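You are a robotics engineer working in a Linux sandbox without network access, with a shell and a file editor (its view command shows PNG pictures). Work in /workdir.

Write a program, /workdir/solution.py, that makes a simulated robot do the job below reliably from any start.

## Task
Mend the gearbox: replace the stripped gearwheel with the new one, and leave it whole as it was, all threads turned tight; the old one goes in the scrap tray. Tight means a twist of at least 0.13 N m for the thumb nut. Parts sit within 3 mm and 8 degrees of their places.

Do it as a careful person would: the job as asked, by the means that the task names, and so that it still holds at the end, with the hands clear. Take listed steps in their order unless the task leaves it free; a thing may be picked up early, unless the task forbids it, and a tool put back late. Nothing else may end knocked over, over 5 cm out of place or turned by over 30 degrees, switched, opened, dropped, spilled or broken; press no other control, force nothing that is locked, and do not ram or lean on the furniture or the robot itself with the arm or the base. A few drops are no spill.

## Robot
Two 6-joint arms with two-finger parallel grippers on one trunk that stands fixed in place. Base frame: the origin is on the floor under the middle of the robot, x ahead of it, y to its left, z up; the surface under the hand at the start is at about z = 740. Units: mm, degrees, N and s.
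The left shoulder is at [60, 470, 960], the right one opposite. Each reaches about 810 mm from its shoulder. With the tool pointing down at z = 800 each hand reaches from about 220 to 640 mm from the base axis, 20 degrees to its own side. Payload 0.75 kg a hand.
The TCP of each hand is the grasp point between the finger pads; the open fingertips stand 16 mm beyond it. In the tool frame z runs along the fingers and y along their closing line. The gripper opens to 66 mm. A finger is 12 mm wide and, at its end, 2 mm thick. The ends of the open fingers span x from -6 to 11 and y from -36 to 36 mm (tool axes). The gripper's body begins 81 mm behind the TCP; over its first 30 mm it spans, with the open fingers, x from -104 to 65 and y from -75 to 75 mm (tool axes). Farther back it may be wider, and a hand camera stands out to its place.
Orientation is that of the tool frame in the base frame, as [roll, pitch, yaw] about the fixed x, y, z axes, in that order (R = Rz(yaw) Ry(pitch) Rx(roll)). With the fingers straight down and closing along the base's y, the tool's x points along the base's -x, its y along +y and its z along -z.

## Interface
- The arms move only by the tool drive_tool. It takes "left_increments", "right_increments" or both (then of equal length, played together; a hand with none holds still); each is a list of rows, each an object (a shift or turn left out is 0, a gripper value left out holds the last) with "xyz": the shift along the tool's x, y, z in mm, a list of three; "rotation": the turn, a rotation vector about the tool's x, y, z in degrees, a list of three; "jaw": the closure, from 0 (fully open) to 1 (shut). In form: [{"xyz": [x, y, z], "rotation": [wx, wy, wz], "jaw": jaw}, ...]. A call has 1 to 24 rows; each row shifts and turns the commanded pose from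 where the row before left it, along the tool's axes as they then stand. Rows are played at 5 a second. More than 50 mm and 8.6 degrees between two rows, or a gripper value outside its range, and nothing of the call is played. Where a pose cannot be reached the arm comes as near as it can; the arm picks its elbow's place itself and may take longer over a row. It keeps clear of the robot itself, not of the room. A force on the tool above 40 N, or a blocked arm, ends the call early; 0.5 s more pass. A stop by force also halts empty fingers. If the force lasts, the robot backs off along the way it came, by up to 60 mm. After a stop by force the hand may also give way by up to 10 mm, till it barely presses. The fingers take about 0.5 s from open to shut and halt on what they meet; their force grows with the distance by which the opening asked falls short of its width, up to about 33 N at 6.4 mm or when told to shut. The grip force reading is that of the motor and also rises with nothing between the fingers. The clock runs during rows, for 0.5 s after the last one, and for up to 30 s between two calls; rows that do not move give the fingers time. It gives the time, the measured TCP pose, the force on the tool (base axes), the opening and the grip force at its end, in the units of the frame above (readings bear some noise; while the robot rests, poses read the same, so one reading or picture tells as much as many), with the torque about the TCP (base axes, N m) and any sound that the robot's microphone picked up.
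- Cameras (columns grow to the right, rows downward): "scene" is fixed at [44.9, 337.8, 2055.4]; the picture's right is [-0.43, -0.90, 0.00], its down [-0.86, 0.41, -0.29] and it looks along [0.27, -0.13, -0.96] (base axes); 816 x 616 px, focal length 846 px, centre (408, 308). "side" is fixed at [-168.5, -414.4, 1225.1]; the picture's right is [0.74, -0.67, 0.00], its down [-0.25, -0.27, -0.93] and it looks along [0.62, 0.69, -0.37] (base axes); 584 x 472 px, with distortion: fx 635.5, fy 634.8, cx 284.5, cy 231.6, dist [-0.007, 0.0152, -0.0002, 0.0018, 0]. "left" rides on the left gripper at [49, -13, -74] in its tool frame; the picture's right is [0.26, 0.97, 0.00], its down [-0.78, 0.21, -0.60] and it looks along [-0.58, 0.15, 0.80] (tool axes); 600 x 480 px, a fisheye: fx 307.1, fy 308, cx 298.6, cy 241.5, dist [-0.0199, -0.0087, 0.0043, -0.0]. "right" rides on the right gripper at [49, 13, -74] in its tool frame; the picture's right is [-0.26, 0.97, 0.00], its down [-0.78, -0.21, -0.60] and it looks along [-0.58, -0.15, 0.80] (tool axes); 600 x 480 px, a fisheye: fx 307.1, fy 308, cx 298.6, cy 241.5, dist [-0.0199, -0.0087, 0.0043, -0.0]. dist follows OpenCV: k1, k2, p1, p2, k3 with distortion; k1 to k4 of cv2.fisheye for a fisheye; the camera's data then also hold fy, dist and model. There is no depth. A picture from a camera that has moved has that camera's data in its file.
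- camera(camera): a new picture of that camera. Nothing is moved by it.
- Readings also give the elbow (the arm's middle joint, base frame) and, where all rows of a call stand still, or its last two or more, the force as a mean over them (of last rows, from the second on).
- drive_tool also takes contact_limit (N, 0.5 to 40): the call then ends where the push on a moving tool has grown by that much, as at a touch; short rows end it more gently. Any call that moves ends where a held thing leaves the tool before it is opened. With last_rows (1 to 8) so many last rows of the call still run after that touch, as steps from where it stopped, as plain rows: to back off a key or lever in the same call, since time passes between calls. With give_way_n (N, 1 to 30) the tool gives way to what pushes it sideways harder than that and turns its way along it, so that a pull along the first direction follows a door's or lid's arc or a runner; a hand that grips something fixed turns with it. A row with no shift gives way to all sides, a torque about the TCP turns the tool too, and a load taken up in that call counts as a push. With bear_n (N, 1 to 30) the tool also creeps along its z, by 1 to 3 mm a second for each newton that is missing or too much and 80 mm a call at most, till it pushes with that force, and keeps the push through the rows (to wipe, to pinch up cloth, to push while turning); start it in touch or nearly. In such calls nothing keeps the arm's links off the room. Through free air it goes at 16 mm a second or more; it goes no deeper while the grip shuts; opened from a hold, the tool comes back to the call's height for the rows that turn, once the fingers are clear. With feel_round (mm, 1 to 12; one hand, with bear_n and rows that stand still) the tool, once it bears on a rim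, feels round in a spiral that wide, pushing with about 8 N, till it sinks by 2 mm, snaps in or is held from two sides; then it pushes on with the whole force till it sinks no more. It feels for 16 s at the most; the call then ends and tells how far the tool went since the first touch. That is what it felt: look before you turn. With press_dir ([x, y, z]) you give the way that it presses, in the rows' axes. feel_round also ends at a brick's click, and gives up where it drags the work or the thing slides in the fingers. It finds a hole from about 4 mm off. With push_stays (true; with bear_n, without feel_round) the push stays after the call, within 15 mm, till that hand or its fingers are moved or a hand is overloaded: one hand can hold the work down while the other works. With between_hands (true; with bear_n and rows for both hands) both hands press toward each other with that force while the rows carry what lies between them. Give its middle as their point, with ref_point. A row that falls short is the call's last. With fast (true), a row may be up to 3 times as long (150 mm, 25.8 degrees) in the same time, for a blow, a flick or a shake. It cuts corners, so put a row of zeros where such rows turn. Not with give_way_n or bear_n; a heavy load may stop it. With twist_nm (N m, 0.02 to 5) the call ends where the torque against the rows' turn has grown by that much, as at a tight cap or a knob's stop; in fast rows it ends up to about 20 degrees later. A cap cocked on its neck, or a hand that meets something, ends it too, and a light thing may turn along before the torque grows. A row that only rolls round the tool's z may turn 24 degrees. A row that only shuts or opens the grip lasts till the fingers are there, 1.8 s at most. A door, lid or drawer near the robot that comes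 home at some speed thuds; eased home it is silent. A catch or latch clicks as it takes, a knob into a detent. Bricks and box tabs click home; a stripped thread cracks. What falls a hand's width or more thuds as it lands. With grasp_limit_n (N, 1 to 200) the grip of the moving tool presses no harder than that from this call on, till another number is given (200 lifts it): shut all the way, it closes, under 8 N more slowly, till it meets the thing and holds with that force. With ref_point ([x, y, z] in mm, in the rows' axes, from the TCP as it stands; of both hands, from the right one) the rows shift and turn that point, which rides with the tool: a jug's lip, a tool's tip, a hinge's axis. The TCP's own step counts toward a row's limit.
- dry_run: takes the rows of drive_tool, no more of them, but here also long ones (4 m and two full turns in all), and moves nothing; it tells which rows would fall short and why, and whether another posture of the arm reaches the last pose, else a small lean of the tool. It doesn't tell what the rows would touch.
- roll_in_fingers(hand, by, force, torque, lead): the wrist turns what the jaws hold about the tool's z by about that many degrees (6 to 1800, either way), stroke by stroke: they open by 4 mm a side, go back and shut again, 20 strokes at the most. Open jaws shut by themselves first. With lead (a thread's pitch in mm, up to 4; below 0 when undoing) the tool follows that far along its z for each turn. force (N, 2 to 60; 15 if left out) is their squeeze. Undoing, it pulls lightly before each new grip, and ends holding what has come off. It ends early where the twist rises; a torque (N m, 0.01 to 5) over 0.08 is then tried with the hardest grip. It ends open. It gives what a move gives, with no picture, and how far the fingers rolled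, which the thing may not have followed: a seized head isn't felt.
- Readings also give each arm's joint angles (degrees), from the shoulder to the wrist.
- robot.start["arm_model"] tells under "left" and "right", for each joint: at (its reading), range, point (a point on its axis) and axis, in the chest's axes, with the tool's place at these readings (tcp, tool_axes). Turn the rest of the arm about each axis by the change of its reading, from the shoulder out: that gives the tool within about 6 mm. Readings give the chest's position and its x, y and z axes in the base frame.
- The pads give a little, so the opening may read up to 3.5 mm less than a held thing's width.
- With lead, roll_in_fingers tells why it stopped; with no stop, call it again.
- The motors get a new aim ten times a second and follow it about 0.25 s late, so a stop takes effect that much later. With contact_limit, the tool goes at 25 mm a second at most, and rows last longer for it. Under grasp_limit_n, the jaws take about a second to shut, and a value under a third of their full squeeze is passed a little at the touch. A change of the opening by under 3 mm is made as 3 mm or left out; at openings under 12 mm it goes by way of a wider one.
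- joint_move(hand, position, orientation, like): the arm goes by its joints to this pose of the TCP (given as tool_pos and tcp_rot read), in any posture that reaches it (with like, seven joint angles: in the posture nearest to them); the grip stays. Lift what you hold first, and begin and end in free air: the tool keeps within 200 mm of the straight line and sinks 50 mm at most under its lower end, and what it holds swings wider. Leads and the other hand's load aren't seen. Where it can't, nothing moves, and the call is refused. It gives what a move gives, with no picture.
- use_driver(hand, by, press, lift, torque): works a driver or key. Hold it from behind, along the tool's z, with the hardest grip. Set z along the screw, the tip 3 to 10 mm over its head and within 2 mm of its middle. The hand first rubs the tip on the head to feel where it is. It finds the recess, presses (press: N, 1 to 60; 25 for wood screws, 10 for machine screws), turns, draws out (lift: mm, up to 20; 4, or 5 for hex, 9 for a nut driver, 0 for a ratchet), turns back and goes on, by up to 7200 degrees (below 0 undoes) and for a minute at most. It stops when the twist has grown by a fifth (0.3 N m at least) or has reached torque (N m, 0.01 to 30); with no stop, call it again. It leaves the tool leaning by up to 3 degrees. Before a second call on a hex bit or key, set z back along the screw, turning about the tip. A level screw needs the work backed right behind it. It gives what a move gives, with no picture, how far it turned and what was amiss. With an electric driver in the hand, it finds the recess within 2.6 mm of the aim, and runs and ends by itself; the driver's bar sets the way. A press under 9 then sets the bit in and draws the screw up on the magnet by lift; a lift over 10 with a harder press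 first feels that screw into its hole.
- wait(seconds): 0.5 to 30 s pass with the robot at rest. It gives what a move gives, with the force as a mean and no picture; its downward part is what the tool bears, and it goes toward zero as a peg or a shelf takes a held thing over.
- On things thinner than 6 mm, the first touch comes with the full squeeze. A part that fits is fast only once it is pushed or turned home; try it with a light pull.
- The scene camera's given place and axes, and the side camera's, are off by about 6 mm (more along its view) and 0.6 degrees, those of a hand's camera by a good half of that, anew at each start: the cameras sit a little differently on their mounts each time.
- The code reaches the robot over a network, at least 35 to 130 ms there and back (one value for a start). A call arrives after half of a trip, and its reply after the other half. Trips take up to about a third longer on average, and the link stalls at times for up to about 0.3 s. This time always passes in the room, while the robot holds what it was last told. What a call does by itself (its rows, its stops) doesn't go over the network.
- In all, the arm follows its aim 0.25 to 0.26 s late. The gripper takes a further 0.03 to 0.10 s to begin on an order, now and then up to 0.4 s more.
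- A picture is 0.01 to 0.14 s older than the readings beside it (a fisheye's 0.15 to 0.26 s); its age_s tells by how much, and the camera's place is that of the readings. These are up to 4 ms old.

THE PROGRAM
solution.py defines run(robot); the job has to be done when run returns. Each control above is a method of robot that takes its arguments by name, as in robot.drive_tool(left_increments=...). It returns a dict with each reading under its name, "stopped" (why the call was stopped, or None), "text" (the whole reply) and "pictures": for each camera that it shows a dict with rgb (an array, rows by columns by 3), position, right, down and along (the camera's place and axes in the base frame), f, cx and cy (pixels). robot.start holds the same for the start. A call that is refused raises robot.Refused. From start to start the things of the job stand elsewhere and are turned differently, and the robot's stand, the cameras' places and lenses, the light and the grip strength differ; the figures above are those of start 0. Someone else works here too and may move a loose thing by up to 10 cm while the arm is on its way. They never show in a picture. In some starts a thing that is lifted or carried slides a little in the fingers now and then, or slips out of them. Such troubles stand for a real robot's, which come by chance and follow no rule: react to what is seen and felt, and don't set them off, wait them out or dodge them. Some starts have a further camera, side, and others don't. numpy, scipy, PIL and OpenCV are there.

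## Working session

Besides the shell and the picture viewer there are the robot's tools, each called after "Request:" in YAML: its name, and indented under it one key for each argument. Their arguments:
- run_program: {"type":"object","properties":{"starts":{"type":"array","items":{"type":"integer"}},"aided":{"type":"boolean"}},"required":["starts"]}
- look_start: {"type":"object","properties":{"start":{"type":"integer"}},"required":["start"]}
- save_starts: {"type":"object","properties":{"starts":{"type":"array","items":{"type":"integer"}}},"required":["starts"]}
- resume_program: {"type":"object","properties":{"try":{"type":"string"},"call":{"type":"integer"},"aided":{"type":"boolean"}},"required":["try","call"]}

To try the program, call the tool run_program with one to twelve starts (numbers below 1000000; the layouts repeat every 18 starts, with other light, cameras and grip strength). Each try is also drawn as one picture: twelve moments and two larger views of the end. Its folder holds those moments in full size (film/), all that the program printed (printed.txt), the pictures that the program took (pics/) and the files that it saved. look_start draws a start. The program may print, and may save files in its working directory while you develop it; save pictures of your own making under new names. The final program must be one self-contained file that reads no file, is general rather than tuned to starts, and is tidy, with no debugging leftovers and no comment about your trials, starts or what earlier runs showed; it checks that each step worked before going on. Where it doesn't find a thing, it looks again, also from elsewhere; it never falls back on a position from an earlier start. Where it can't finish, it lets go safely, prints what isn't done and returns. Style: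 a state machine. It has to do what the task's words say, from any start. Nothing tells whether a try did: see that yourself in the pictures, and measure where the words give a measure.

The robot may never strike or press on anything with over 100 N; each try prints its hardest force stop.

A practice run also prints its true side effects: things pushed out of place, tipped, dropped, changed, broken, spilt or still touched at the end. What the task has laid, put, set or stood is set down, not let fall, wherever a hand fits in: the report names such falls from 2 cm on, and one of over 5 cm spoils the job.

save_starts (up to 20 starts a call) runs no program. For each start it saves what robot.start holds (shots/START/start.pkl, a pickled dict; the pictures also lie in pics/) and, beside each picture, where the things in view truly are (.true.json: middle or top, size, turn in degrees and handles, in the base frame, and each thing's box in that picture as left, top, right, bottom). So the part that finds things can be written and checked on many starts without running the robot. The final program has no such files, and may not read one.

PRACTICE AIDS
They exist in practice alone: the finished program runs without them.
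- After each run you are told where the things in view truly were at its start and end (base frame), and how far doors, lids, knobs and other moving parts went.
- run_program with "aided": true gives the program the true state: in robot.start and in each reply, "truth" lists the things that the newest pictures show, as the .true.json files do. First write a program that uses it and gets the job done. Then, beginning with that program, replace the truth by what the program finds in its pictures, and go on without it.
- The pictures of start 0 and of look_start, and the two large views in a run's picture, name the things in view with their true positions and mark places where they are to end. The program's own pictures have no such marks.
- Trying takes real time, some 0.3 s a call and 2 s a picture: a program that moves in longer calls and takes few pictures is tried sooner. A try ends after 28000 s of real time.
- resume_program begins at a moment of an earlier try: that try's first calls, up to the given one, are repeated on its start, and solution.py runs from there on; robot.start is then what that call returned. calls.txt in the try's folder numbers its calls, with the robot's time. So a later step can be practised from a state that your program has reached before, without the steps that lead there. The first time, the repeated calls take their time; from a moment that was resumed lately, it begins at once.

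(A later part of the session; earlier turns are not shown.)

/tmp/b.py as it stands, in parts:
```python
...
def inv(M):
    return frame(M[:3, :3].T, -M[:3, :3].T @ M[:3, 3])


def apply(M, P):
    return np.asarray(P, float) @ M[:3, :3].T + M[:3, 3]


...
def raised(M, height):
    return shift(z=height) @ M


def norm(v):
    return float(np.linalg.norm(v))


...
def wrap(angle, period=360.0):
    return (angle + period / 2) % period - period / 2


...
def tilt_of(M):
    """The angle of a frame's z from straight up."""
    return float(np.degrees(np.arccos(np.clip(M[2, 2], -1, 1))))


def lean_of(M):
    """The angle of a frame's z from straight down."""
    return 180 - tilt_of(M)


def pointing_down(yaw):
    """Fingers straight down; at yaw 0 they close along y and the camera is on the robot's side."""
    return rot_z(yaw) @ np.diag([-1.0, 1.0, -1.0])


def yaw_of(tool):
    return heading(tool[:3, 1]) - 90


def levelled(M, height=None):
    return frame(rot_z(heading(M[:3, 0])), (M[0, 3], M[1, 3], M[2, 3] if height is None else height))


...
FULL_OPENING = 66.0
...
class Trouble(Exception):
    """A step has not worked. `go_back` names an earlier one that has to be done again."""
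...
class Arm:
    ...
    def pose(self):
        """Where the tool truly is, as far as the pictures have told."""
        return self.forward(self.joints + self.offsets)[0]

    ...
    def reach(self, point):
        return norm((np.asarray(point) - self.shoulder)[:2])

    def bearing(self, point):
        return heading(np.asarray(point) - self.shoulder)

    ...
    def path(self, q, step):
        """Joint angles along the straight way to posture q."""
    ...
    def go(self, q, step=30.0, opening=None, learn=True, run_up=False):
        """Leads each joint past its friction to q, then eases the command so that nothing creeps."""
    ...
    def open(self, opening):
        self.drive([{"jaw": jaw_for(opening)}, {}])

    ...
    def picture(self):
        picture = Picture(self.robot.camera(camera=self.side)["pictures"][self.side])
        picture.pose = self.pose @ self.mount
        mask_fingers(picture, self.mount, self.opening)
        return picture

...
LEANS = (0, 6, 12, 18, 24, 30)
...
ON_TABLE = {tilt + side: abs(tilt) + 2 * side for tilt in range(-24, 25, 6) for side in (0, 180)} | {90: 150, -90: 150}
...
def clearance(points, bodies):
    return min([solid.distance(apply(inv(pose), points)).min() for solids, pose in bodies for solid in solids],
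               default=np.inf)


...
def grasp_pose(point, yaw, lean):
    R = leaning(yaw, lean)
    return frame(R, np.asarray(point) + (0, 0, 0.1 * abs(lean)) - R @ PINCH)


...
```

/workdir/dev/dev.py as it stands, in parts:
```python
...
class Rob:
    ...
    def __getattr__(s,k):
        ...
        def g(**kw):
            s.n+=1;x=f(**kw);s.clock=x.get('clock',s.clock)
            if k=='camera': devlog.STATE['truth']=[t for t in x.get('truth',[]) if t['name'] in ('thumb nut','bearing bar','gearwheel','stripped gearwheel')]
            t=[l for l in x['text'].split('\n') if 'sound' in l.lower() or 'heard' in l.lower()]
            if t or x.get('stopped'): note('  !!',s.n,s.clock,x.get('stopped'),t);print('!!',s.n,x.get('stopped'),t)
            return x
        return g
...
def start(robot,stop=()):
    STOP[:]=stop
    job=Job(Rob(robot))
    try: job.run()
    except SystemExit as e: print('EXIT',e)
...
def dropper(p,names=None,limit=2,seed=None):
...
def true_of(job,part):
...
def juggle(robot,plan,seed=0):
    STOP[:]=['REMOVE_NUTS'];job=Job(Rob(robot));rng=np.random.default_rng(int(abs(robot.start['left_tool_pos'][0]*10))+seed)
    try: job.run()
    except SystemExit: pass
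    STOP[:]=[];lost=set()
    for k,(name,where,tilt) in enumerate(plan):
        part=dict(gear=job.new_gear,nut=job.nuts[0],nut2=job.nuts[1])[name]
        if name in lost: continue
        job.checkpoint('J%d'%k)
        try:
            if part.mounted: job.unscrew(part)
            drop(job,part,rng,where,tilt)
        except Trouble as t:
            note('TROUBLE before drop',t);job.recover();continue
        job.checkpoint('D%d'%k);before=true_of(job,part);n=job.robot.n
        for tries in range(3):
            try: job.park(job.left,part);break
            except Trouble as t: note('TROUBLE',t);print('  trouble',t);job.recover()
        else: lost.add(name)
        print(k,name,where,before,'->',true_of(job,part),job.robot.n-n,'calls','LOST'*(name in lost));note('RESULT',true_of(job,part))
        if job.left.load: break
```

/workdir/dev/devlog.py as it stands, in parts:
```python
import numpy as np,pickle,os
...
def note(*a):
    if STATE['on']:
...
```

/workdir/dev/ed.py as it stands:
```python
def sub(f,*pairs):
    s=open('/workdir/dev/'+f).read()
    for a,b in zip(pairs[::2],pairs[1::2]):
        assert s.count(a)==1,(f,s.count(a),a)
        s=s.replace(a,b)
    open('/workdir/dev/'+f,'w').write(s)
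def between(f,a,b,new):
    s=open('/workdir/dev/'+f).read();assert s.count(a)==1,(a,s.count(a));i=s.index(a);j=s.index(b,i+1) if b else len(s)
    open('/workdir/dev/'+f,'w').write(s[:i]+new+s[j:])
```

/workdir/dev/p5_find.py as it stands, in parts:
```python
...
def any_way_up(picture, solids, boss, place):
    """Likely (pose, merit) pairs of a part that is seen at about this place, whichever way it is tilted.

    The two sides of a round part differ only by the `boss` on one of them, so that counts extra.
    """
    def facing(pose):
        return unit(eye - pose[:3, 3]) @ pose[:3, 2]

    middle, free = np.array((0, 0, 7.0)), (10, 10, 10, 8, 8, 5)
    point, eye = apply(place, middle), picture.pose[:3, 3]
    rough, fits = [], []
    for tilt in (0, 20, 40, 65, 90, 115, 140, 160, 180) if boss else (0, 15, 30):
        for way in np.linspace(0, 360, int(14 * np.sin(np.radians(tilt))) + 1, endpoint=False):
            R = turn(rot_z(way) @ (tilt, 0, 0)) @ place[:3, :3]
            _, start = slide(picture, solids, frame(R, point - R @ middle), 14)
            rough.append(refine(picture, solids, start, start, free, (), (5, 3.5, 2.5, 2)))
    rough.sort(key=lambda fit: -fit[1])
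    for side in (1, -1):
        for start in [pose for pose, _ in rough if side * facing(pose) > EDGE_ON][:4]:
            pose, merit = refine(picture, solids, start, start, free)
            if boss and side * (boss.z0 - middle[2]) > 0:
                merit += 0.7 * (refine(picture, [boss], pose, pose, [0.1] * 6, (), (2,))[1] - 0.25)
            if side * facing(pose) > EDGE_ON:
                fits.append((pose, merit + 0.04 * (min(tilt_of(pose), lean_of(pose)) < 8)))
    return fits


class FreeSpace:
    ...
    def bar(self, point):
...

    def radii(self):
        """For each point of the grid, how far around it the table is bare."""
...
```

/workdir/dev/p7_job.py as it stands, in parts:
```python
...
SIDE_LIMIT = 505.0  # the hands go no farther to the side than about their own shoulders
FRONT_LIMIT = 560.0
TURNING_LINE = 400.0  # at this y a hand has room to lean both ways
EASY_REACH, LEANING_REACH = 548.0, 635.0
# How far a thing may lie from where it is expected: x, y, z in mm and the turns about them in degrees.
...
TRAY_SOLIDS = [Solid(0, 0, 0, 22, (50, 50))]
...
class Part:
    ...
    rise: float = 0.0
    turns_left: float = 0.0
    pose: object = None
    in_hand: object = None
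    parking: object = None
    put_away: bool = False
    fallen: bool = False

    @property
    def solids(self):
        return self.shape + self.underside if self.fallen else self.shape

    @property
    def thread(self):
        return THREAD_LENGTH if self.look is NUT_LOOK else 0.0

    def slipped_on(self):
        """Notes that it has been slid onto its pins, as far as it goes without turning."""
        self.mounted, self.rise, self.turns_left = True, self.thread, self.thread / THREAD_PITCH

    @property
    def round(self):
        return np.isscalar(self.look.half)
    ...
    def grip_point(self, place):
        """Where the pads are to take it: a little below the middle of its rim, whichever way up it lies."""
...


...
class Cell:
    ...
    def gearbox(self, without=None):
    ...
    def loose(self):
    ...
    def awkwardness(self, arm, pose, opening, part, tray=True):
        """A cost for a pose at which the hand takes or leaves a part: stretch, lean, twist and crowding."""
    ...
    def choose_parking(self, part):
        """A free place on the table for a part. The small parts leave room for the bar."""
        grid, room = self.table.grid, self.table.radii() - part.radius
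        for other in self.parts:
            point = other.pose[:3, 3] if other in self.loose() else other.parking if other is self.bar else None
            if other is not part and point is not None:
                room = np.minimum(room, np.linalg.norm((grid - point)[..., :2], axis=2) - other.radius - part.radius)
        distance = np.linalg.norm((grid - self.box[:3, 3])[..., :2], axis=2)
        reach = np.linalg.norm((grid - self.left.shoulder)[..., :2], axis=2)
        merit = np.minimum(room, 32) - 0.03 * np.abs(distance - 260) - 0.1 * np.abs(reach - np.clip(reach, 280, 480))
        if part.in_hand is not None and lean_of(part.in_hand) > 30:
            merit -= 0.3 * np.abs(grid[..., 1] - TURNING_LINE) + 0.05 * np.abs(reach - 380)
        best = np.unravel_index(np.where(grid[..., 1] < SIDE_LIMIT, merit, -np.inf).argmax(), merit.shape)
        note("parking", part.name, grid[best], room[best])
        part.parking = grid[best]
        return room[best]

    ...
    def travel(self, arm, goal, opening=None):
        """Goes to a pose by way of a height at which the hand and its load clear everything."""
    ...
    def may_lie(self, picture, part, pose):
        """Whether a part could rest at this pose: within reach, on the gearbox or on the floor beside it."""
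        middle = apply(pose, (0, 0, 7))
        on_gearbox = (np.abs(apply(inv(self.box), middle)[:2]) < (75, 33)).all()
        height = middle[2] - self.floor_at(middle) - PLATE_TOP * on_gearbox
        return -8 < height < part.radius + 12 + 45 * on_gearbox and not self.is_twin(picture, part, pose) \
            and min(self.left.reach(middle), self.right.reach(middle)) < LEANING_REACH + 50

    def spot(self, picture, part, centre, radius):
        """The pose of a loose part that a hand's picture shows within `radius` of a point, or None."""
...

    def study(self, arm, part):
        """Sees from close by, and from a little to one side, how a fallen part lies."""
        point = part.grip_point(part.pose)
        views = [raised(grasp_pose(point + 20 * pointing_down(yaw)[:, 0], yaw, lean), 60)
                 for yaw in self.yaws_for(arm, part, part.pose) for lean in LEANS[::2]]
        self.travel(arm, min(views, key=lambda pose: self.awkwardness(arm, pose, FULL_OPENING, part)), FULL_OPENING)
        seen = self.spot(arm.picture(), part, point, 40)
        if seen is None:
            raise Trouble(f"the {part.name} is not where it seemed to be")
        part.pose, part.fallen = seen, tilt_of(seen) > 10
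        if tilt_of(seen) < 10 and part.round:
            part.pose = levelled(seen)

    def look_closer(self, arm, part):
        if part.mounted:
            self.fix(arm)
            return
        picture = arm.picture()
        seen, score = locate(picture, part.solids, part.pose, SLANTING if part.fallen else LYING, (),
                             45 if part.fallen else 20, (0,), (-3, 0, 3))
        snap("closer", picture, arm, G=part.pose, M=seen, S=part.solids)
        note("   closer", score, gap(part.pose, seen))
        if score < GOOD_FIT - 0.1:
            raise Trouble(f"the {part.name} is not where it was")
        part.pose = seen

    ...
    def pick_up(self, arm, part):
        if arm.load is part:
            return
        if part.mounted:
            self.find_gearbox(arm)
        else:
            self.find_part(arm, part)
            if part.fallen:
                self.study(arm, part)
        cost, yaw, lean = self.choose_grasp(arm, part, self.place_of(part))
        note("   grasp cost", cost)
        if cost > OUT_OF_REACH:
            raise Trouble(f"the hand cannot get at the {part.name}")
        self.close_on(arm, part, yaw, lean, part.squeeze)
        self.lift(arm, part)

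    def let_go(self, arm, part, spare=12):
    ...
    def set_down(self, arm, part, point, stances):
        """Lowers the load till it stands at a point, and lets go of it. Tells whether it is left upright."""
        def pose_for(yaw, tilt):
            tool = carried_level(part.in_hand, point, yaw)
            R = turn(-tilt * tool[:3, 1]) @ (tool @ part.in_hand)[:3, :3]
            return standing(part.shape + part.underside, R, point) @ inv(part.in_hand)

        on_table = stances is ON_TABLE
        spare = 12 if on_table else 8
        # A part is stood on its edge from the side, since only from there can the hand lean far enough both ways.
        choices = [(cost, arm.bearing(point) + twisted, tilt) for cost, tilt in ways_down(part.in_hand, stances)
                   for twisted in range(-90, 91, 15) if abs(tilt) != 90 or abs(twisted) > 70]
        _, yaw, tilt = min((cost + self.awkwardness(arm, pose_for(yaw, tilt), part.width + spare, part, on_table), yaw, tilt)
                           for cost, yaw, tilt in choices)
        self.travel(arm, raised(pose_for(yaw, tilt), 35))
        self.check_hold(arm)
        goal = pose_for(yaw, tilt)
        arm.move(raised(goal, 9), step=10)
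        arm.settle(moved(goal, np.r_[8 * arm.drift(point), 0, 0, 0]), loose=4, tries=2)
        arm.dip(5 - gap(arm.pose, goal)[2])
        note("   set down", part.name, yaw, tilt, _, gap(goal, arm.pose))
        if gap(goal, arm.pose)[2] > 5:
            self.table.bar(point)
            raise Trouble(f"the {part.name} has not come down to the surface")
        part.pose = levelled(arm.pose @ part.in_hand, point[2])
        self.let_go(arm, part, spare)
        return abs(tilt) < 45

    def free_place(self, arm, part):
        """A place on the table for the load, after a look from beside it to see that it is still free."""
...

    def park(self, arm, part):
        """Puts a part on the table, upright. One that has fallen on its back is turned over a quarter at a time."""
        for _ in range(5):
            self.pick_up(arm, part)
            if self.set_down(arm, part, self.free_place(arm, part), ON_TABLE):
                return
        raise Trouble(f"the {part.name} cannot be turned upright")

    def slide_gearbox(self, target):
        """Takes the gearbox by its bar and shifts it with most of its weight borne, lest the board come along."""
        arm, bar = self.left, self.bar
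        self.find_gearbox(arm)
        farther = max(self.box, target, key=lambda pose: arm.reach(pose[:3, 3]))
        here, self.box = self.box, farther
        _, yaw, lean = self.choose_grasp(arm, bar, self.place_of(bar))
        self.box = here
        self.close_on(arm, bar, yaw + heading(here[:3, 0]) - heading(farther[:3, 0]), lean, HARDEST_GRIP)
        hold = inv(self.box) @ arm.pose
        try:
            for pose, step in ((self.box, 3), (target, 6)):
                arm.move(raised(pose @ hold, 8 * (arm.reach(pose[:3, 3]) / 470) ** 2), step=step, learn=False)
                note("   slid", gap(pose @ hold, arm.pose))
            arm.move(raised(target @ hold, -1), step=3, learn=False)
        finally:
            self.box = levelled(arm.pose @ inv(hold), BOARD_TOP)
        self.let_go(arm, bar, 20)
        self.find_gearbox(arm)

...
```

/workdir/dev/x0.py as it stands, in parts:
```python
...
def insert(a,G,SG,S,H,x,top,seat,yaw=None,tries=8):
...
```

```bash
cd /workdir/dev; python - <<'E'
from ed import *
sub('p7_job.py',
'FRONT_LIMIT = 560.0\n','FRONT_LIMIT = 560.0\nBODY_LIMIT = 252.0  # at the height of the table, the robot keeps its grippers ahead of this x\n',
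'''        bodies = [(self.gearbox(without=part), self.box)] + [(TRAY_SOLIDS, self.tray)] * tray \\
            + [(other.solids[:1], other.pose) for other in self.loose() if other is not part]
''','''        tall = [(self.gearbox(without=part), self.box)] + [(TRAY_SOLIDS, self.tray)] * tray
        low = [(other.solids[:1], other.pose) for other in self.loose() if other is not part]
''',
'''        crowding = 3 * max(0.0, 10 - clearance(points, bodies)) + 0.3 * max(0.0, beyond_board - 25) \\
            + 10 * max(0.0, np.abs(points[:, 1]).max() - max(SIDE_LIMIT + 110, abs(pose[1, 3]) + 12))
        return strain + crowding * (10 if lean_of(pose) > 32 else 1)
''','''        crowding = (30 if lean_of(pose) > 32 else 3) * max(0.0, 10 - clearance(points, tall)) \\
            + 3 * max(0.0, 10 - clearance(points, low)) + 0.3 * max(0.0, beyond_board - 25)
        trespass = max(0.0, np.abs(points[:, 1]).max() - max(SIDE_LIMIT + 110, abs(pose[1, 3]) + 12)) \\
            + 5 * max(0.0, BODY_LIMIT - apply(pose, (0, 0, -80))[0])
        return strain + crowding + 20 * trespass
''',
'''        grid, room = self.table.grid, self.table.radii() - part.radius
        for other in self.parts:
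            point = other.pose[:3, 3] if other in self.loose() else other.parking if other is self.bar else None
            if other is not part and point is not None:
                room = np.minimum(room, np.linalg.norm((grid - point)[..., :2], axis=2) - other.radius - part.radius)
''','''        grid, room = self.table.grid, self.table.radii() - part.radius
        taken = [(other, other.pose[:3, 3]) for other in self.loose()]
        if self.bar not in self.loose() and self.bar.parking is not None and not part.capsized:
            taken.append((self.bar, self.bar.parking))
        for other, point in taken:
            if other is not part:
                room = np.minimum(room, np.linalg.norm((grid - point)[..., :2], axis=2) - other.radius - part.radius)
''',
'''        if part.in_hand is not None and lean_of(part.in_hand) > 30:
            merit -= 0.3 * np.abs(grid[..., 1] - TURNING_LINE) + 0.05 * np.abs(reach - 380)
        best = np.unravel_index(np.where(grid[..., 1] < SIDE_LIMIT, merit, -np.inf).argmax(), merit.shape)
''','''        if part.capsized:
            merit += 0.2 * np.minimum(room, 80) - 0.3 * np.abs(grid[..., 1] - TURNING_LINE) - 0.1 * np.abs(reach - 370)
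        allowed = (grid[..., 0] > BODY_LIMIT + 15) & (grid[..., 1] < SIDE_LIMIT)
        best = np.unravel_index(np.where(allowed, merit, -np.inf).argmax(), merit.shape)
''',
'''    @property
    def radius(self):''','''    @property
    def capsized(self):
        """Whether it is held so aslant that the hand needs room to lean, if it is to right it."""
        return self.in_hand is not None and lean_of(self.in_hand) > 35

    @property
    def radius(self):''',
'''            and min(self.left.reach(middle), self.right.reach(middle)) < LEANING_REACH + 50
''','''            and min(self.left.reach(middle), self.right.reach(middle)) < LEANING_REACH + 50 and middle[0] < FRONT_LIMIT + 50
''')
between('p7_job.py','    def study(','    def look_closer(','''    def study(self, arm, part):
        """Looks at a fallen part from close by, from one side after another, till two looks agree on how it lies."""
        def view(yaw, lean):
            return raised(grasp_pose(point + 20 * pointing_down(yaw)[:, 0], yaw, lean), 60)

        point, tried = part.grip_point(part.pose), []
        for _ in range(4):
            tried.append(yaw_of(arm.pose))
            _, yaw, lean = min((self.awkwardness(arm, view(yaw, lean), FULL_OPENING, part)
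                                + 40 * sum(abs(wrap(yaw - other)) < 45 for other in tried), yaw, lean)
                               for yaw in arm.bearing(point) + np.arange(-120, 121, 30) for lean in LEANS[::2])
            self.travel(arm, view(yaw, lean), FULL_OPENING)
            before, seen = part.pose, self.spot(arm.picture(), part, point, 40)
            if seen is not None:
                part.pose = seen
                if tilt_of(inv(before) @ seen) < 15:
                    part.fallen = tilt_of(seen) > 10
                    part.pose = levelled(seen) if part.round and not part.fallen else seen
                    return
        raise Trouble(f"it is not clear how the {part.name} lies")

''')
sub('p7_job.py','''                self.study(arm, part)
        cost, yaw''','''                self.study(arm, part)
        self.take(arm, part)

    def take(self, arm, part):
        cost, yaw''',
'''"""Lowers the load till it stands at a point, and lets go of it. Tells whether it is left upright."""''','''"""Lowers the load till it stands at a point, in the best stance that the hand can give it, and lets go."""''',
'''        part.pose = levelled(arm.pose @ part.in_hand, point[2])
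        self.let_go(arm, part, spare)
        return abs(tilt) < 45
''','''        part.pose = levelled(arm.pose @ part.in_hand, point[2]) if abs(tilt) < 45 else arm.pose @ part.in_hand
        self.let_go(arm, part, spare)
''')
between('p7_job.py','    def park(','    def slide_gearbox(','''    def park(self, arm, part):
        """Puts a part on the table, upright. One that has fallen on its back is turned over a quarter at a time."""
        for _ in range(4):
            self.pick_up(arm, part)
            point, capsized = self.free_place(arm, part), part.capsized
            self.set_down(arm, part, point, ON_TABLE)
            if not capsized:
                return
            if 45 < tilt_of(part.pose) < 135:
                self.take(arm, part)
                self.set_down(arm, part, point, ON_TABLE)
        raise Trouble(f"the {part.name} cannot be turned upright")

''')
sub('p5_find.py',"fits.append((pose, merit + 0.04 * (min(tilt_of(pose), lean_of(pose)) < 8)))","fits.append((pose, merit + 0.05 * (abs(wrap(tilt_of(pose), 90)) < 8)))")
E
python build.py /tmp/b.py; sed -n '/^def juggle/,$p' dev.py | head -5
```

```text
/tmp/b.py 1971 lines
def juggle(robot,plan,seed=0):
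    STOP[:]=['REMOVE_NUTS'];job=Job(Rob(robot));rng=np.random.default_rng(int(abs(robot.start['left_tool_pos'][0]*10))+seed)
    try: job.run()
    except SystemExit: pass
    STOP[:]=[];lost=set()
```

```bash
cd /workdir/dev; python - <<'E'
from ed import *
sub('p7_job.py','''        part.pose = levelled(arm.pose @ part.in_hand, point[2]) if abs(tilt) < 45 else arm.pose @ part.in_hand
''','''        part.pose, part.fallen = arm.pose @ part.in_hand, part.fallen or abs(tilt) > 45
        if abs(tilt) <= 45:
            part.pose = levelled(part.pose, point[2])
''')
s=open('dev.py').read()
s=s.replace("print(k,name,where,before,'->',true_of(job,part),","print(k,name,where,[b for b in before if b[0][2]!=843],'->',[b for b in true_of(job,part) if b[0][2]!=843],")
s=s.replace("if t or x.get('stopped'): note('  !!',s.n,s.clock,x.get('stopped'),t);print('!!',s.n,x.get('stopped'),t)","if t or x.get('stopped'): note('  !!',s.n,s.clock,x.get('stopped'),t)\n            if x.get('stopped'): print('!!',s.n,x.get('stopped')[:90],t)")
open('dev.py','w').write(s)
E
cd ..; cat > solution.py <<'E'
import sys;sys.path.insert(0,'/workdir/dev')
import dev
def run(robot): dev.juggle(robot,[('gear','table',30),('nut','table',0),('nut','table',4),('gear','board',25),('nut','table',0),('nut','board',0),('gear','table',-30),('nut','table',8),('nut','table',0)],2)
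E
```

```text
(no output)
```

Request:
run_program:
  starts: [0,1,5,6,8,10,11,14]
  aided: true

```text
start 0: the program ran to its end; ended at 1560 s after 775 calls; force stops 0; side effects: none; picture: runs/043_start0/film.png
truly, at the start (base frame, mm): gearbox bed middle [357.0, 122.0, 799.0], turned -65.0 degrees; idler gear middle [350.0, 137.0, 809.0], turned -65.0 degrees; gearwheel middle [414.0, 327.0, 757.0], turned 135.0 degrees; bearing bar middle [357.0, 122.0, 831.0], turned -65.0 degrees; thumb nut middle [330.0, 178.0, 843.0], turned -65.0 degrees; thumb nut middle [383.0, 66.0, 843.0], turned -65.0 degrees; stripped gearwheel middle [364.0, 106.0, 817.0], turned -65.0 degrees; scrap top [445.0, -42.0, 753.0], turned 149.0 degrees; scrap tray middle [445.0, -42.0, 760.0], turned 149.0 degrees; gearbox work board middle [388.0, 107.0, 744.0], turned -81.0 degrees; blue club t-shirt middle [514.0, -415.0, 775.0], its own corners (two of the hem, then the upper outer ends) [[539.0, -474.0, 741.0], [491.0, -424.0, 741.0], [525.0, -309.0, 741.0], [553.0, -390.0, 741.0]], the middle of its top edge [536.0, -399.0, 817.0], 17% lying open
truly, at the end (base frame, mm): gearbox bed middle [357.0, 122.0, 799.0], turned -65.0 degrees; idler gear middle [349.0, 137.0, 809.0], turned -65.0 degrees; gearwheel middle [494.0, 492.0, 748.0], turned 179.0 degrees; bearing bar middle [357.0, 122.0, 831.0], turned -65.0 degrees; thumb nut middle [717.0, 667.0, 753.0], turned -141.0 degrees; thumb nut middle [383.0, 66.0, 843.0], turned -65.0 degrees; stripped gearwheel middle [364.0, 106.0, 817.0], turned -65.0 degrees; scrap top [445.0, -42.0, 753.0], turned 149.0 degrees; gearbox work board middle [388.0, 107.0, 744.0], turned -81.0 degrees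; scrap tray middle [445.0, -42.0, 760.0], turned 149.0 degrees; blue club t-shirt middle [514.0, -415.0, 775.0], its own corners (two of the hem, then the upper outer ends) [[539.0, -474.0, 741.0], [491.0, -424.0, 741.0], [525.0, -309.0, 741.0], [553.0, -390.0, 741.0]], the middle of its top edge [536.0, -399.0, 817.0], 17% lying open; gearbox leaflet middle [704.0, 207.0, 873.0], turned -97.0 degrees
0 gear table [([451.0, 388.0, 748.0], 0)] -> [([487.0, 424.0, 748.0], 0)] 28 calls 
1 nut table [([422.0, 397.0, 747.0], 180)] -> [([524.0, 322.0, 747.0], 0)] 112 calls 
2 nut table [([491.0, 402.0, 757.0], 0)] -> [([527.0, 321.0, 747.0], 0)] 31 calls 
3 gear board [([339.0, 349.0, 753.0], 13)] -> [([500.0, 399.0, 748.0], 0)] 31 calls 
4 nut table [([478.0, 424.0, 751.0], 45)] -> [([527.0, 320.0, 747.0], 0)] 72 calls 
5 nut board [([369.0, 477.0, 747.0], 180)] -> [([527.0, 321.0, 747.0], 0)] 79 calls 
6 gear table [([361.0, 397.0, 748.0], 0)] -> [([494.0, 492.0, 748.0], 0)] 31 calls 
  trouble the left thumb nut cannot be found
  trouble it is not clear how the left thumb nut lies
  trouble it is not clear how the left thumb nut lies
7 nut table [([717.0, 667.0, 753.0], 90)] -> [([717.0, 667.0, 753.0], 90)] 134 calls LOST

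start 1: the program ran to its end; ended at 1066 s after 609 calls; force stops 0; side effects: none; picture: runs/043_start1/film.png
truly, at the start (base frame, mm): gearbox bed middle [343.0, 23.0, 799.0], turned -62.0 degrees; idler gear middle [335.0, 38.0, 809.0], turned -62.0 degrees; gearwheel middle [495.0, 170.0, 753.0], turned -170.0 degrees; bearing bar middle [343.0, 23.0, 831.0], turned -62.0 degrees; thumb nut middle [314.0, 78.0, 843.0], turned -62.0 degrees; thumb nut middle [372.0, -32.0, 843.0], turned -62.0 degrees; stripped gearwheel middle [351.0, 8.0, 817.0], turned -62.0 degrees; scrap top [419.0, -137.0, 753.0], turned -113.0 degrees; scrap tray middle [419.0, -137.0, 760.0], turned -113.0 degrees; gearbox work board middle [389.0, 4.0, 744.0], turned -78.0 degrees; gearbox leaflet middle [719.0, -9.0, 873.0], turned -91.0 degrees
truly, at the end (base frame, mm): gearbox bed middle [331.0, 63.0, 799.0], turned -62.0 degrees; idler gear middle [323.0, 78.0, 809.0], turned -62.0 degrees; gearwheel middle [498.0, 410.0, 748.0], turned -63.0 degrees; bearing bar middle [331.0, 63.0, 831.0], turned -62.0 degrees; thumb nut middle [293.0, 300.0, 747.0], turned 38.0 degrees; thumb nut middle [360.0, 9.0, 843.0], turned -62.0 degrees; stripped gearwheel middle [339.0, 48.0, 817.0], turned -62.0 degrees; scrap top [419.0, -137.0, 753.0], turned -113.0 degrees; blue club t-shirt middle [514.0, -465.0, 775.0], its own corners (two of the hem, then the upper outer ends) [[538.0, -525.0, 741.0], [491.0, -474.0, 741.0], [525.0, -359.0, 741.0], [553.0, -440.0, 741.0]], the middle of its top edge [536.0, -449.0, 817.0], 17% lying open; gearbox work board middle [389.0, 4.0, 744.0], turned -78.0 degrees; scrap tray middle [419.0, -137.0, 760.0], turned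 -113.0 degrees
0 gear table [([453.0, 374.0, 748.0], 0)] -> [([495.0, 409.0, 748.0], 0)] 31 calls 
1 nut table [([366.0, 401.0, 747.0], 0)] -> [([295.0, 299.0, 747.0], 0)] 29 calls 
2 nut table [([477.0, 365.0, 747.0], 0)] -> [([296.0, 300.0, 747.0], 0)] 30 calls 
3 gear board [([325.0, 203.0, 757.0], 0)] -> [([496.0, 410.0, 748.0], 0)] 30 calls 
4 nut table [([364.0, 392.0, 747.0], 0)] -> [([293.0, 300.0, 747.0], 0)] 28 calls 
5 nut board [([393.0, 192.0, 756.0], 0)] -> [([294.0, 299.0, 747.0], 0)] 31 calls 
6 gear table [([411.0, 411.0, 748.0], 0)] -> [([498.0, 410.0, 748.0], 0)] 28 calls 
7 nut table [([379.0, 308.0, 747.0], 180)] -> [([293.0, 302.0, 747.0], 0)] 84 calls 
8 nut table [([422.0, 423.0, 747.0], 0)] -> [([293.0, 300.0, 747.0], 0)] 27 calls

start 5: the program ran to its end; ended at 1280 s after 703 calls; force stops 0; side effects: none; picture: runs/043_start5/film.png
truly, at the start (base frame, mm): gearbox bed middle [422.0, 58.0, 799.0], turned -128.0 degrees; idler gear middle [433.0, 71.0, 809.0], turned -128.0 degrees; gearwheel middle [489.0, 256.0, 757.0], turned -156.0 degrees; bearing bar middle [422.0, 58.0, 831.0], turned -128.0 degrees; thumb nut middle [460.0, 107.0, 843.0], turned -128.0 degrees; thumb nut middle [385.0, 9.0, 843.0], turned -128.0 degrees; stripped gearwheel middle [412.0, 44.0, 817.0], turned -128.0 degrees; scrap top [472.0, -118.0, 753.0], turned -108.0 degrees; gearbox work board middle [402.0, 26.0, 744.0], turned -90.0 degrees; scrap tray middle [472.0, -118.0, 760.0], turned -108.0 degrees; gearbox leaflet middle [653.0, 168.0, 873.0], turned -90.0 degrees
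truly, at the end (base frame, mm): gearbox bed middle [412.0, 69.0, 799.0], turned -127.0 degrees; idler gear middle [422.0, 83.0, 809.0], turned -127.0 degrees; gearwheel middle [488.0, 319.0, 748.0], turned -162.0 degrees; bearing bar middle [412.0, 69.0, 831.0], turned -127.0 degrees; thumb nut middle [487.0, 401.0, 747.0], turned -119.0 degrees; thumb nut middle [375.0, 19.0, 843.0], turned -127.0 degrees; stripped gearwheel middle [402.0, 56.0, 817.0], turned -127.0 degrees; scrap top [472.0, -118.0, 753.0], turned -108.0 degrees; tape measure middle [650.0, 554.0, 773.0], turned -115.0 degrees; enamel mug middle [750.0, 464.0, 780.0], turned -40.0 degrees; blue club t-shirt middle [464.0, -465.0, 775.0], its own corners (two of the hem, then the upper outer ends) [[489.0, -525.0, 741.0], [441.0, -474.0, 741.0], [475.0, -359.0, 741.0], [503.0, -440.0, 741.0]], the middle of its top edge [486.0, -449.0, 817.0], 17% lying open; gearbox leaflet middle [675.0, 163.0, 873.0], turned -93.0 degrees; glue bottle middle [770.0, 564.0, 827.0], turned -80.0 degrees; gearbox work board middle [402.0, 26.0, 744.0], turned -90.0 degrees
0 gear table [([411.0, 410.0, 748.0], 0)] -> [([500.0, 418.0, 748.0], 0)] 33 calls 
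1 nut table [([391.0, 434.0, 747.0], 0)] -> [([479.0, 320.0, 747.0], 0)] 32 calls 
2 nut table [([403.0, 390.0, 747.0], 180)] -> [([482.0, 319.0, 747.0], 0)] 85 calls 
3 gear board [([365.0, 211.0, 757.0], 0)] -> [([443.0, 490.0, 748.0], 0)] 30 calls 
4 nut table [([471.0, 354.0, 747.0], 180)] -> [([346.0, 498.0, 747.0], 0)] 83 calls 
5 nut board [([365.0, 208.0, 756.0], 0)] -> [([345.0, 498.0, 747.0], 0)] 30 calls 
6 gear table [([375.0, 399.0, 748.0], 0)] -> [([488.0, 319.0, 748.0], 0)] 32 calls 
7 nut table [([429.0, 480.0, 747.0], 0)] -> [([488.0, 400.0, 747.0], 0)] 30 calls 
8 nut table [([451.0, 374.0, 753.0], 90)] -> [([487.0, 401.0, 747.0], 0)] 63 calls

start 6: the program ran to its end; ended at 1356 s after 771 calls; force stops 0; side effects: none; picture: runs/043_start6/film.png
truly, at the start (base frame, mm): gearbox bed middle [466.0, 35.0, 799.0], turned -96.0 degrees; idler gear middle [467.0, 52.0, 809.0], turned -96.0 degrees; gearwheel middle [356.0, 112.0, 757.0], turned -20.0 degrees; bearing bar middle [466.0, 35.0, 831.0], turned -96.0 degrees; thumb nut middle [472.0, 97.0, 843.0], turned -96.0 degrees; thumb nut middle [459.0, -26.0, 843.0], turned -96.0 degrees; stripped gearwheel middle [464.0, 18.0, 817.0], turned -96.0 degrees; scrap top [442.0, -119.0, 753.0], turned -114.0 degrees; scrap tray middle [442.0, -119.0, 760.0], turned -114.0 degrees; gearbox work board middle [426.0, 32.0, 744.0], turned -98.0 degrees
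truly, at the end (base frame, mm): gearbox bed middle [413.0, 79.0, 799.0], turned -125.0 degrees; idler gear middle [422.0, 93.0, 809.0], turned -125.0 degrees; gearwheel middle [486.0, 474.0, 748.0], turned -112.0 degrees; bearing bar middle [413.0, 79.0, 831.0], turned -125.0 degrees; thumb nut middle [477.0, 333.0, 747.0], turned -32.0 degrees; thumb nut middle [378.0, 28.0, 843.0], turned -124.0 degrees; stripped gearwheel middle [403.0, 65.0, 817.0], turned -125.0 degrees; scrap top [442.0, -118.0, 753.0], turned -114.0 degrees; gearbox work board middle [426.0, 33.0, 744.0], turned -98.0 degrees; blue club t-shirt middle [564.0, -465.0, 775.0], its own corners (two of the hem, then the upper outer ends) [[588.0, -525.0, 741.0], [541.0, -474.0, 741.0], [575.0, -359.0, 741.0], [603.0, -440.0, 741.0]], the middle of its top edge [586.0, -449.0, 817.0], 17% lying open; tape measure middle [750.0, 554.0, 773.0], turned -115.0 degrees; gearbox leaflet middle [781.0, 115.0, 873.0], turned -99.0 degrees; enamel mug middle [850.0, 464.0, 780.0], turned -40.0 degrees
  trouble it is not clear how the new gearwheel lies
0 gear table [([432.0, 370.0, 748.0], 0)] -> [([505.0, 430.0, 748.0], 0)] 54 calls 
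1 nut table [([369.0, 380.0, 747.0], 180)] -> [([465.0, 317.0, 747.0], 0)] 82 calls 
2 nut table [([399.0, 336.0, 747.0], 180)] -> [([468.0, 320.0, 747.0], 0)] 90 calls 
3 gear board [([477.0, 275.0, 753.0], 13)] -> [([523.0, 388.0, 748.0], 0)] 31 calls 
4 nut table [([379.0, 410.0, 747.0], 0)] -> [([477.0, 330.0, 747.0], 0)] 33 calls 
5 nut board [([443.0, 235.0, 756.0], 0)] -> [([476.0, 333.0, 747.0], 0)] 30 calls 
6 gear table [([455.0, 366.0, 748.0], 0)] -> [([485.0, 473.0, 748.0], 0)] 30 calls 
7 nut table [([329.0, 293.0, 747.0], 180)] -> [([476.0, 333.0, 747.0], 0)] 91 calls 
8 nut table [([420.0, 420.0, 747.0], 0)] -> [([477.0, 333.0, 747.0], 0)] 34 calls

start 8: the program ran to its end; ended at 1610 s after 842 calls; force stops 0; side effects: none; picture: runs/043_start8/film.png
truly, at the start (base frame, mm): gearbox bed middle [427.0, 67.0, 799.0], turned -89.0 degrees; idler gear middle [427.0, 84.0, 809.0], turned -89.0 degrees; gearwheel middle [412.0, 219.0, 757.0], turned -49.0 degrees; bearing bar middle [427.0, 67.0, 831.0], turned -89.0 degrees; thumb nut middle [426.0, 129.0, 843.0], turned -89.0 degrees; thumb nut middle [429.0, 5.0, 843.0], turned -89.0 degrees; stripped gearwheel middle [428.0, 50.0, 817.0], turned -89.0 degrees; scrap top [472.0, -93.0, 753.0], turned 166.0 degrees; gearbox work board middle [430.0, 40.0, 744.0], turned -92.0 degrees; scrap tray middle [472.0, -93.0, 760.0], turned 166.0 degrees
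truly, at the end (base frame, mm): gearbox bed middle [377.0, 100.0, 799.0], turned -88.0 degrees; idler gear middle [377.0, 117.0, 809.0], turned -88.0 degrees; gearwheel middle [446.0, 335.0, 748.0], turned 137.0 degrees; bearing bar middle [377.0, 100.0, 831.0], turned -88.0 degrees; thumb nut middle [230.0, 243.0, 753.0], turned 39.0 degrees; thumb nut middle [379.0, 38.0, 843.0], turned -88.0 degrees; stripped gearwheel middle [378.0, 83.0, 817.0], turned -88.0 degrees; scrap top [472.0, -93.0, 753.0], turned 166.0 degrees; gearbox work board middle [430.0, 40.0, 744.0], turned -93.0 degrees; blue club t-shirt middle [514.0, -415.0, 775.0], its own corners (two of the hem, then the upper outer ends) [[538.0, -475.0, 741.0], [491.0, -424.0, 741.0], [525.0, -309.0, 741.0], [553.0, -390.0, 741.0]], the middle of its top edge [536.0, -399.0, 817.0], 17% lying open; scrap tray middle [472.0, -93.0, 760.0], turned 166.0 degrees
0 gear table [([366.0, 440.0, 748.0], 0)] -> [([497.0, 436.0, 748.0], 0)] 30 calls 
  trouble the left thumb nut is not where it was
1 nut table [([436.0, 393.0, 747.0], 180)] -> [([405.0, 324.0, 747.0], 0)] 101 calls 
2 nut table [([380.0, 406.0, 747.0], 180)] -> [([298.0, 330.0, 747.0], 0)] 84 calls 
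3 gear board [([472.0, 296.0, 748.0], 0)] -> [([442.0, 335.0, 748.0], 0)] 37 calls 
4 nut table [([439.0, 398.0, 747.0], 180)] -> [([296.0, 331.0, 747.0], 0)] 85 calls 
5 nut board [([451.0, 218.0, 756.0], 180)] -> [([296.0, 331.0, 747.0], 0)] 111 calls 
6 gear table [([372.0, 388.0, 748.0], 0)] -> [([446.0, 335.0, 748.0], 0)] 34 calls 
  trouble it is not clear how the left thumb nut lies
  trouble it is not clear how the left thumb nut lies
  trouble it is not clear how the left thumb nut lies
7 nut table [([230.0, 243.0, 753.0], 90)] -> [([230.0, 243.0, 753.0], 90)] 87 calls LOST

start 10: the program ran to its end; ended at 1040 s after 620 calls; force stops 0; side effects: none; picture: runs/043_start10/film.png
truly, at the start (base frame, mm): gearbox bed middle [412.0, 80.0, 799.0], turned -68.0 degrees; idler gear middle [406.0, 96.0, 809.0], turned -68.0 degrees; gearwheel middle [543.0, 60.0, 757.0], turned -173.0 degrees; bearing bar middle [412.0, 80.0, 831.0], turned -68.0 degrees; thumb nut middle [389.0, 138.0, 843.0], turned -68.0 degrees; thumb nut middle [435.0, 23.0, 843.0], turned -68.0 degrees; stripped gearwheel middle [419.0, 65.0, 817.0], turned -68.0 degrees; scrap top [448.0, -94.0, 753.0], turned 33.0 degrees; scrap tray middle [448.0, -94.0, 760.0], turned 33.0 degrees; gearbox work board middle [431.0, 47.0, 744.0], turned -95.0 degrees; blue club t-shirt middle [514.0, -415.0, 775.0], its own corners (two of the hem, then the upper outer ends) [[538.0, -475.0, 741.0], [491.0, -424.0, 741.0], [525.0, -309.0, 741.0], [553.0, -390.0, 741.0]], the middle of its top edge [536.0, -399.0, 817.0], 17% lying open; gearbox leaflet middle [765.0, 44.0, 873.0], turned -86.0 degrees
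truly, at the end (base frame, mm): gearbox bed middle [375.0, 92.0, 799.0], turned -88.0 degrees; idler gear middle [375.0, 109.0, 809.0], turned -88.0 degrees; gearwheel middle [477.0, 499.0, 748.0], turned 57.0 degrees; bearing bar middle [375.0, 92.0, 831.0], turned -88.0 degrees; thumb nut middle [475.0, 331.0, 747.0], turned 4.0 degrees; thumb nut middle [377.0, 30.0, 843.0], turned -88.0 degrees; stripped gearwheel middle [376.0, 75.0, 817.0], turned -88.0 degrees; scrap top [448.0, -94.0, 753.0], turned 33.0 degrees; gearbox work board middle [431.0, 47.0, 744.0], turned -95.0 degrees; blue club t-shirt middle [514.0, -415.0, 775.0], its own corners (two of the hem, then the upper outer ends) [[538.0, -475.0, 741.0], [491.0, -424.0, 741.0], [525.0, -309.0, 741.0], [553.0, -390.0, 741.0]], the middle of its top edge [536.0, -399.0, 817.0], 17% lying open; tape measure middle [700.0, 604.0, 773.0], turned -115.0 degrees; enamel mug middle [800.0, 514.0, 780.0], turned -40.0 degrees; gearbox leaflet middle [765.0, 44.0, 873.0], turned -86.0 degrees; scrap tray middle [448.0, -94.0, 760.0], turned 33.0 degrees; glue bottle middle [820.0, 614.0, 827.0], turned -80.0 degrees
0 gear table [([342.0, 366.0, 748.0], 0)] -> [([502.0, 418.0, 748.0], 0)] 30 calls 
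1 nut table [([360.0, 428.0, 747.0], 0)] -> [([436.0, 331.0, 747.0], 0)] 30 calls 
2 nut table [([443.0, 391.0, 747.0], 0)] -> [([436.0, 331.0, 747.0], 0)] 30 calls 
3 gear board [([506.0, 254.0, 757.0], 0)] -> [([476.0, 499.0, 748.0], 0)] 28 calls 
4 nut table [([346.0, 439.0, 747.0], 0)] -> [([295.0, 330.0, 747.0], 0)] 30 calls 
5 nut board [([496.0, 254.0, 756.0], 0)] -> [([297.0, 331.0, 747.0], 0)] 29 calls 
6 gear table [([451.0, 378.0, 748.0], 0)] -> [([477.0, 499.0, 748.0], 0)] 30 calls 
7 nut table [([412.0, 492.0, 747.0], 180)] -> [([476.0, 331.0, 747.0], 0)] 88 calls 
8 nut table [([474.0, 427.0, 747.0], 0)] -> [([475.0, 331.0, 747.0], 0)] 31 calls

start 11: the program ran to its end; ended at 1237 s after 697 calls; force stops 0; side effects: none; picture: runs/043_start11/film.png
truly, at the start (base frame, mm): gearbox bed middle [407.0, 74.0, 799.0], turned -104.0 degrees; idler gear middle [411.0, 91.0, 809.0], turned -104.0 degrees; gearwheel middle [510.0, 122.0, 757.0], turned -79.0 degrees; bearing bar middle [406.0, 74.0, 831.0], turned -104.0 degrees; thumb nut middle [422.0, 134.0, 843.0], turned -104.0 degrees; thumb nut middle [391.0, 14.0, 843.0], turned -104.0 degrees; stripped gearwheel middle [402.0, 58.0, 817.0], turned -104.0 degrees; scrap top [459.0, -111.0, 753.0], turned -93.0 degrees; scrap tray middle [459.0, -111.0, 760.0], turned -93.0 degrees; gearbox work board middle [428.0, 59.0, 744.0], turned -93.0 degrees; blue club t-shirt middle [514.0, -415.0, 775.0], its own corners (two of the hem, then the upper outer ends) [[538.0, -475.0, 741.0], [491.0, -424.0, 741.0], [525.0, -309.0, 741.0], [553.0, -390.0, 741.0]], the middle of its top edge [536.0, -399.0, 817.0], 17% lying open
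truly, at the end (base frame, mm): gearbox bed middle [386.0, 81.0, 799.0], turned -102.0 degrees; idler gear middle [390.0, 98.0, 809.0], turned -102.0 degrees; gearwheel middle [462.0, 493.0, 748.0], turned 48.0 degrees; bearing bar middle [386.0, 81.0, 831.0], turned -102.0 degrees; thumb nut middle [469.0, 346.0, 747.0], turned 123.0 degrees; thumb nut middle [373.0, 20.0, 843.0], turned -102.0 degrees; stripped gearwheel middle [383.0, 65.0, 817.0], turned -102.0 degrees; scrap top [459.0, -111.0, 753.0], turned -93.0 degrees; gearbox work board middle [428.0, 59.0, 744.0], turned -93.0 degrees; blue club t-shirt middle [514.0, -415.0, 775.0], its own corners (two of the hem, then the upper outer ends) [[538.0, -475.0, 741.0], [491.0, -424.0, 741.0], [525.0, -309.0, 741.0], [553.0, -390.0, 741.0]], the middle of its top edge [536.0, -399.0, 817.0], 17% lying open; tape measure middle [700.0, 604.0, 773.0], turned -115.0 degrees; enamel mug middle [800.0, 514.0, 780.0], turned -40.0 degrees; gearbox leaflet middle [763.0, 60.0, 873.0], turned -95.0 degrees; glue bottle middle [820.0, 614.0, 827.0], turned -80.0 degrees
  trouble the new gearwheel is not where it was
0 gear table [([430.0, 414.0, 748.0], 0)] -> [([498.0, 402.0, 748.0], 0)] 42 calls 
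1 nut table [([332.0, 369.0, 747.0], 180)] -> [([458.0, 481.0, 747.0], 0)] 86 calls 
2 nut table [([458.0, 413.0, 747.0], 0)] -> [([459.0, 481.0, 747.0], 0)] 29 calls 
3 gear board [([391.0, 218.0, 757.0], 0)] -> [([517.0, 429.0, 748.0], 0)] 30 calls 
4 nut table [([427.0, 437.0, 747.0], 0)] -> [([469.0, 347.0, 747.0], 0)] 30 calls 
5 nut board [([399.0, 234.0, 756.0], 0)] -> [([470.0, 350.0, 747.0], 0)] 30 calls 
6 gear table [([366.0, 405.0, 748.0], 0)] -> [([462.0, 493.0, 748.0], 0)] 30 calls 
7 nut table [([343.0, 324.0, 747.0], 180)] -> [([468.0, 346.0, 747.0], 0)] 88 calls 
8 nut table [([427.0, 385.0, 753.0], 90)] -> [([469.0, 346.0, 747.0], 0)] 63 calls

start 14: the program ran to its end; ended at 1285 s after 709 calls; force stops 0; side effects: none; picture: runs/043_start14/film.png
truly, at the start (base frame, mm): gearbox bed middle [368.0, 118.0, 799.0], turned -82.0 degrees; idler gear middle [366.0, 135.0, 809.0], turned -82.0 degrees; gearwheel middle [478.0, 288.0, 757.0], turned 34.0 degrees; bearing bar middle [368.0, 118.0, 831.0], turned -82.0 degrees; thumb nut middle [360.0, 180.0, 843.0], turned -82.0 degrees; thumb nut middle [376.0, 57.0, 843.0], turned -82.0 degrees; stripped gearwheel middle [370.0, 102.0, 817.0], turned -82.0 degrees; scrap top [500.0, -20.0, 753.0], turned -113.0 degrees; gearbox work board middle [416.0, 57.0, 744.0], turned -88.0 degrees; scrap tray middle [500.0, -20.0, 760.0], turned -113.0 degrees
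truly, at the end (base frame, mm): gearbox bed middle [368.0, 118.0, 799.0], turned -82.0 degrees; idler gear middle [366.0, 135.0, 809.0], turned -82.0 degrees; gearwheel middle [498.0, 454.0, 748.0], turned -58.0 degrees; bearing bar middle [368.0, 118.0, 831.0], turned -82.0 degrees; thumb nut middle [461.0, 379.0, 747.0], turned -59.0 degrees; thumb nut middle [376.0, 57.0, 843.0], turned -82.0 degrees; stripped gearwheel middle [370.0, 102.0, 817.0], turned -82.0 degrees; scrap top [501.0, -20.0, 753.0], turned -113.0 degrees; gearbox work board middle [416.0, 57.0, 744.0], turned -88.0 degrees; tape measure middle [750.0, 554.0, 773.0], turned -115.0 degrees; blue club t-shirt middle [564.0, -465.0, 775.0], its own corners (two of the hem, then the upper outer ends) [[589.0, -524.0, 741.0], [541.0, -474.0, 741.0], [575.0, -359.0, 741.0], [603.0, -440.0, 741.0]], the middle of its top edge [586.0, -449.0, 817.0], 17% lying open; enamel mug middle [850.0, 464.0, 780.0], turned -40.0 degrees; scrap tray middle [501.0, -20.0, 760.0], turned -113.0 degrees; glue bottle middle [870.0, 564.0, 827.0], turned -80.0 degrees
0 gear table [([416.0, 401.0, 748.0], 0)] -> [([501.0, 457.0, 748.0], 0)] 29 calls 
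1 nut table [([376.0, 412.0, 747.0], 0)] -> [([313.0, 341.0, 747.0], 0)] 32 calls 
2 nut table [([396.0, 372.0, 747.0], 180)] -> [([518.0, 344.0, 747.0], 0)] 86 calls 
3 gear board [([412.0, 268.0, 757.0], 0)] -> [([449.0, 353.0, 748.0], 0)] 35 calls 
4 nut table [([380.0, 413.0, 747.0], 0)] -> [([528.0, 360.0, 747.0], 0)] 32 calls 
5 nut board [([420.0, 251.0, 756.0], 0)] -> [([523.0, 387.0, 747.0], 0)] 30 calls 
6 gear table [([443.0, 466.0, 748.0], 0)] -> [([498.0, 454.0, 748.0], 0)] 31 calls 
7 nut table [([368.0, 342.0, 747.0], 180)] -> [([467.0, 359.0, 747.0], 0)] 91 calls 
8 nut table [([417.0, 433.0, 747.0], 180)] -> [([461.0, 379.0, 747.0], 0)] 83 calls
```

```bash
cd /workdir; mkdir -p dev/old/v043; cp dev/p[0-9]_*.py dev/old/v043/; cd runs; for x in "6 D0" "8 D1" "11 D0"; do set -- $x; echo "#### $x"; awk "/== $2/,/TROUBLE/" 043_start$1/log.txt | grep -v "fix \|score\|parking\|spot " | cut -c1-150 | tail -9; awk "/== $2/,/RESULT/" 043_start$1/log.txt | grep -A2 TROUBLE | cut -c1-150; done
```

```text
#### 6 D0
== D0 call 86 clock 136.70
   fallen new gearwheel [(1.13, array([431., 367., 739.]), 1), (1.13, array([431., 367., 740.]), 1), (1.13, array([431., 367., 740.]), 1)]
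   fallen new gearwheel []
   fallen new gearwheel []
   fallen new gearwheel []
   fallen new gearwheel []
TROUBLE it is not clear how the new gearwheel lies
TROUBLE it is not clear how the new gearwheel lies
   fallen new gearwheel [(1.18, array([469., 400., 742.]), 0), (1.18, array([469., 400., 742.]), 0), (1.18, array([469., 400., 742.]), 0)]
   fallen new gearwheel [(1.01, array([468., 400., 743.]), 2), (1.0, array([469., 400., 743.]), 2), (1.0, array([468., 400., 743.]), 2)]
#### 8 D1
== D1 call 181 clock 335.90
   fallen left thumb nut [(1.17, array([444., 390., 752.]), 176), (1.11, array([444., 391., 750.]), 170), (1.1, array([444., 391., 749.]), 168)]
   fallen left thumb nut [(1.16, array([442., 389., 754.]), 179), (1.15, array([442., 389., 754.]), 179), (1.15, array([442., 389., 754.]), 179)]
   grasp cost 175.32
   closer 0.80 [ 0.19  0.11  0.3   0.61 -2.23 -0.01]
   closer 0.13 [  1.42 -20.52  -1.26  -0.6    0.83  -0.03]
TROUBLE the left thumb nut is not where it was
TROUBLE the left thumb nut is not where it was
   fallen left thumb nut [(1.16, array([538., 355., 753.]), 178), (1.16, array([537., 355., 754.]), 178), (1.15, array([537., 355., 754.]), 178)]
   spot new gearwheel 0.87 [-0.07 -0.17  0.27 -0.01 -0.05  0.  ]
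#### 11 D0
== D0 call 62 clock 97.90
   fallen new gearwheel [(0.95, array([436., 424., 740.]), 4), (0.93, array([436., 424., 741.]), 3), (0.92, array([436., 424., 740.]), 2)]
   fallen new gearwheel [(1.04, array([436., 422., 740.]), 1), (1.03, array([436., 422., 740.]), 1), (1.03, array([436., 422., 740.]), 1)]
   grasp cost 0.00
   closer 0.79 [-0.04  0.95 -0.43  0.4   0.53 -0.  ]
   closer 0.19 [ 2.36  3.9   2.7  -0.37 -0.11  0.  ]
TROUBLE the new gearwheel is not where it was
TROUBLE the new gearwheel is not where it was
   slanted 0.69 0.68 4.95
   spot new gearwheel 0.69 [-67.24 -37.24   1.21  -0.21  -0.7   -0.28]
```

```bash
cd /workdir; cat > solution.py <<'E'
import sys;sys.path.insert(0,'/workdir/dev')
import dev
def run(robot):
    dev.dropper(0.05,None,3);dev.start(robot)
E
```

```text
(no output)
```

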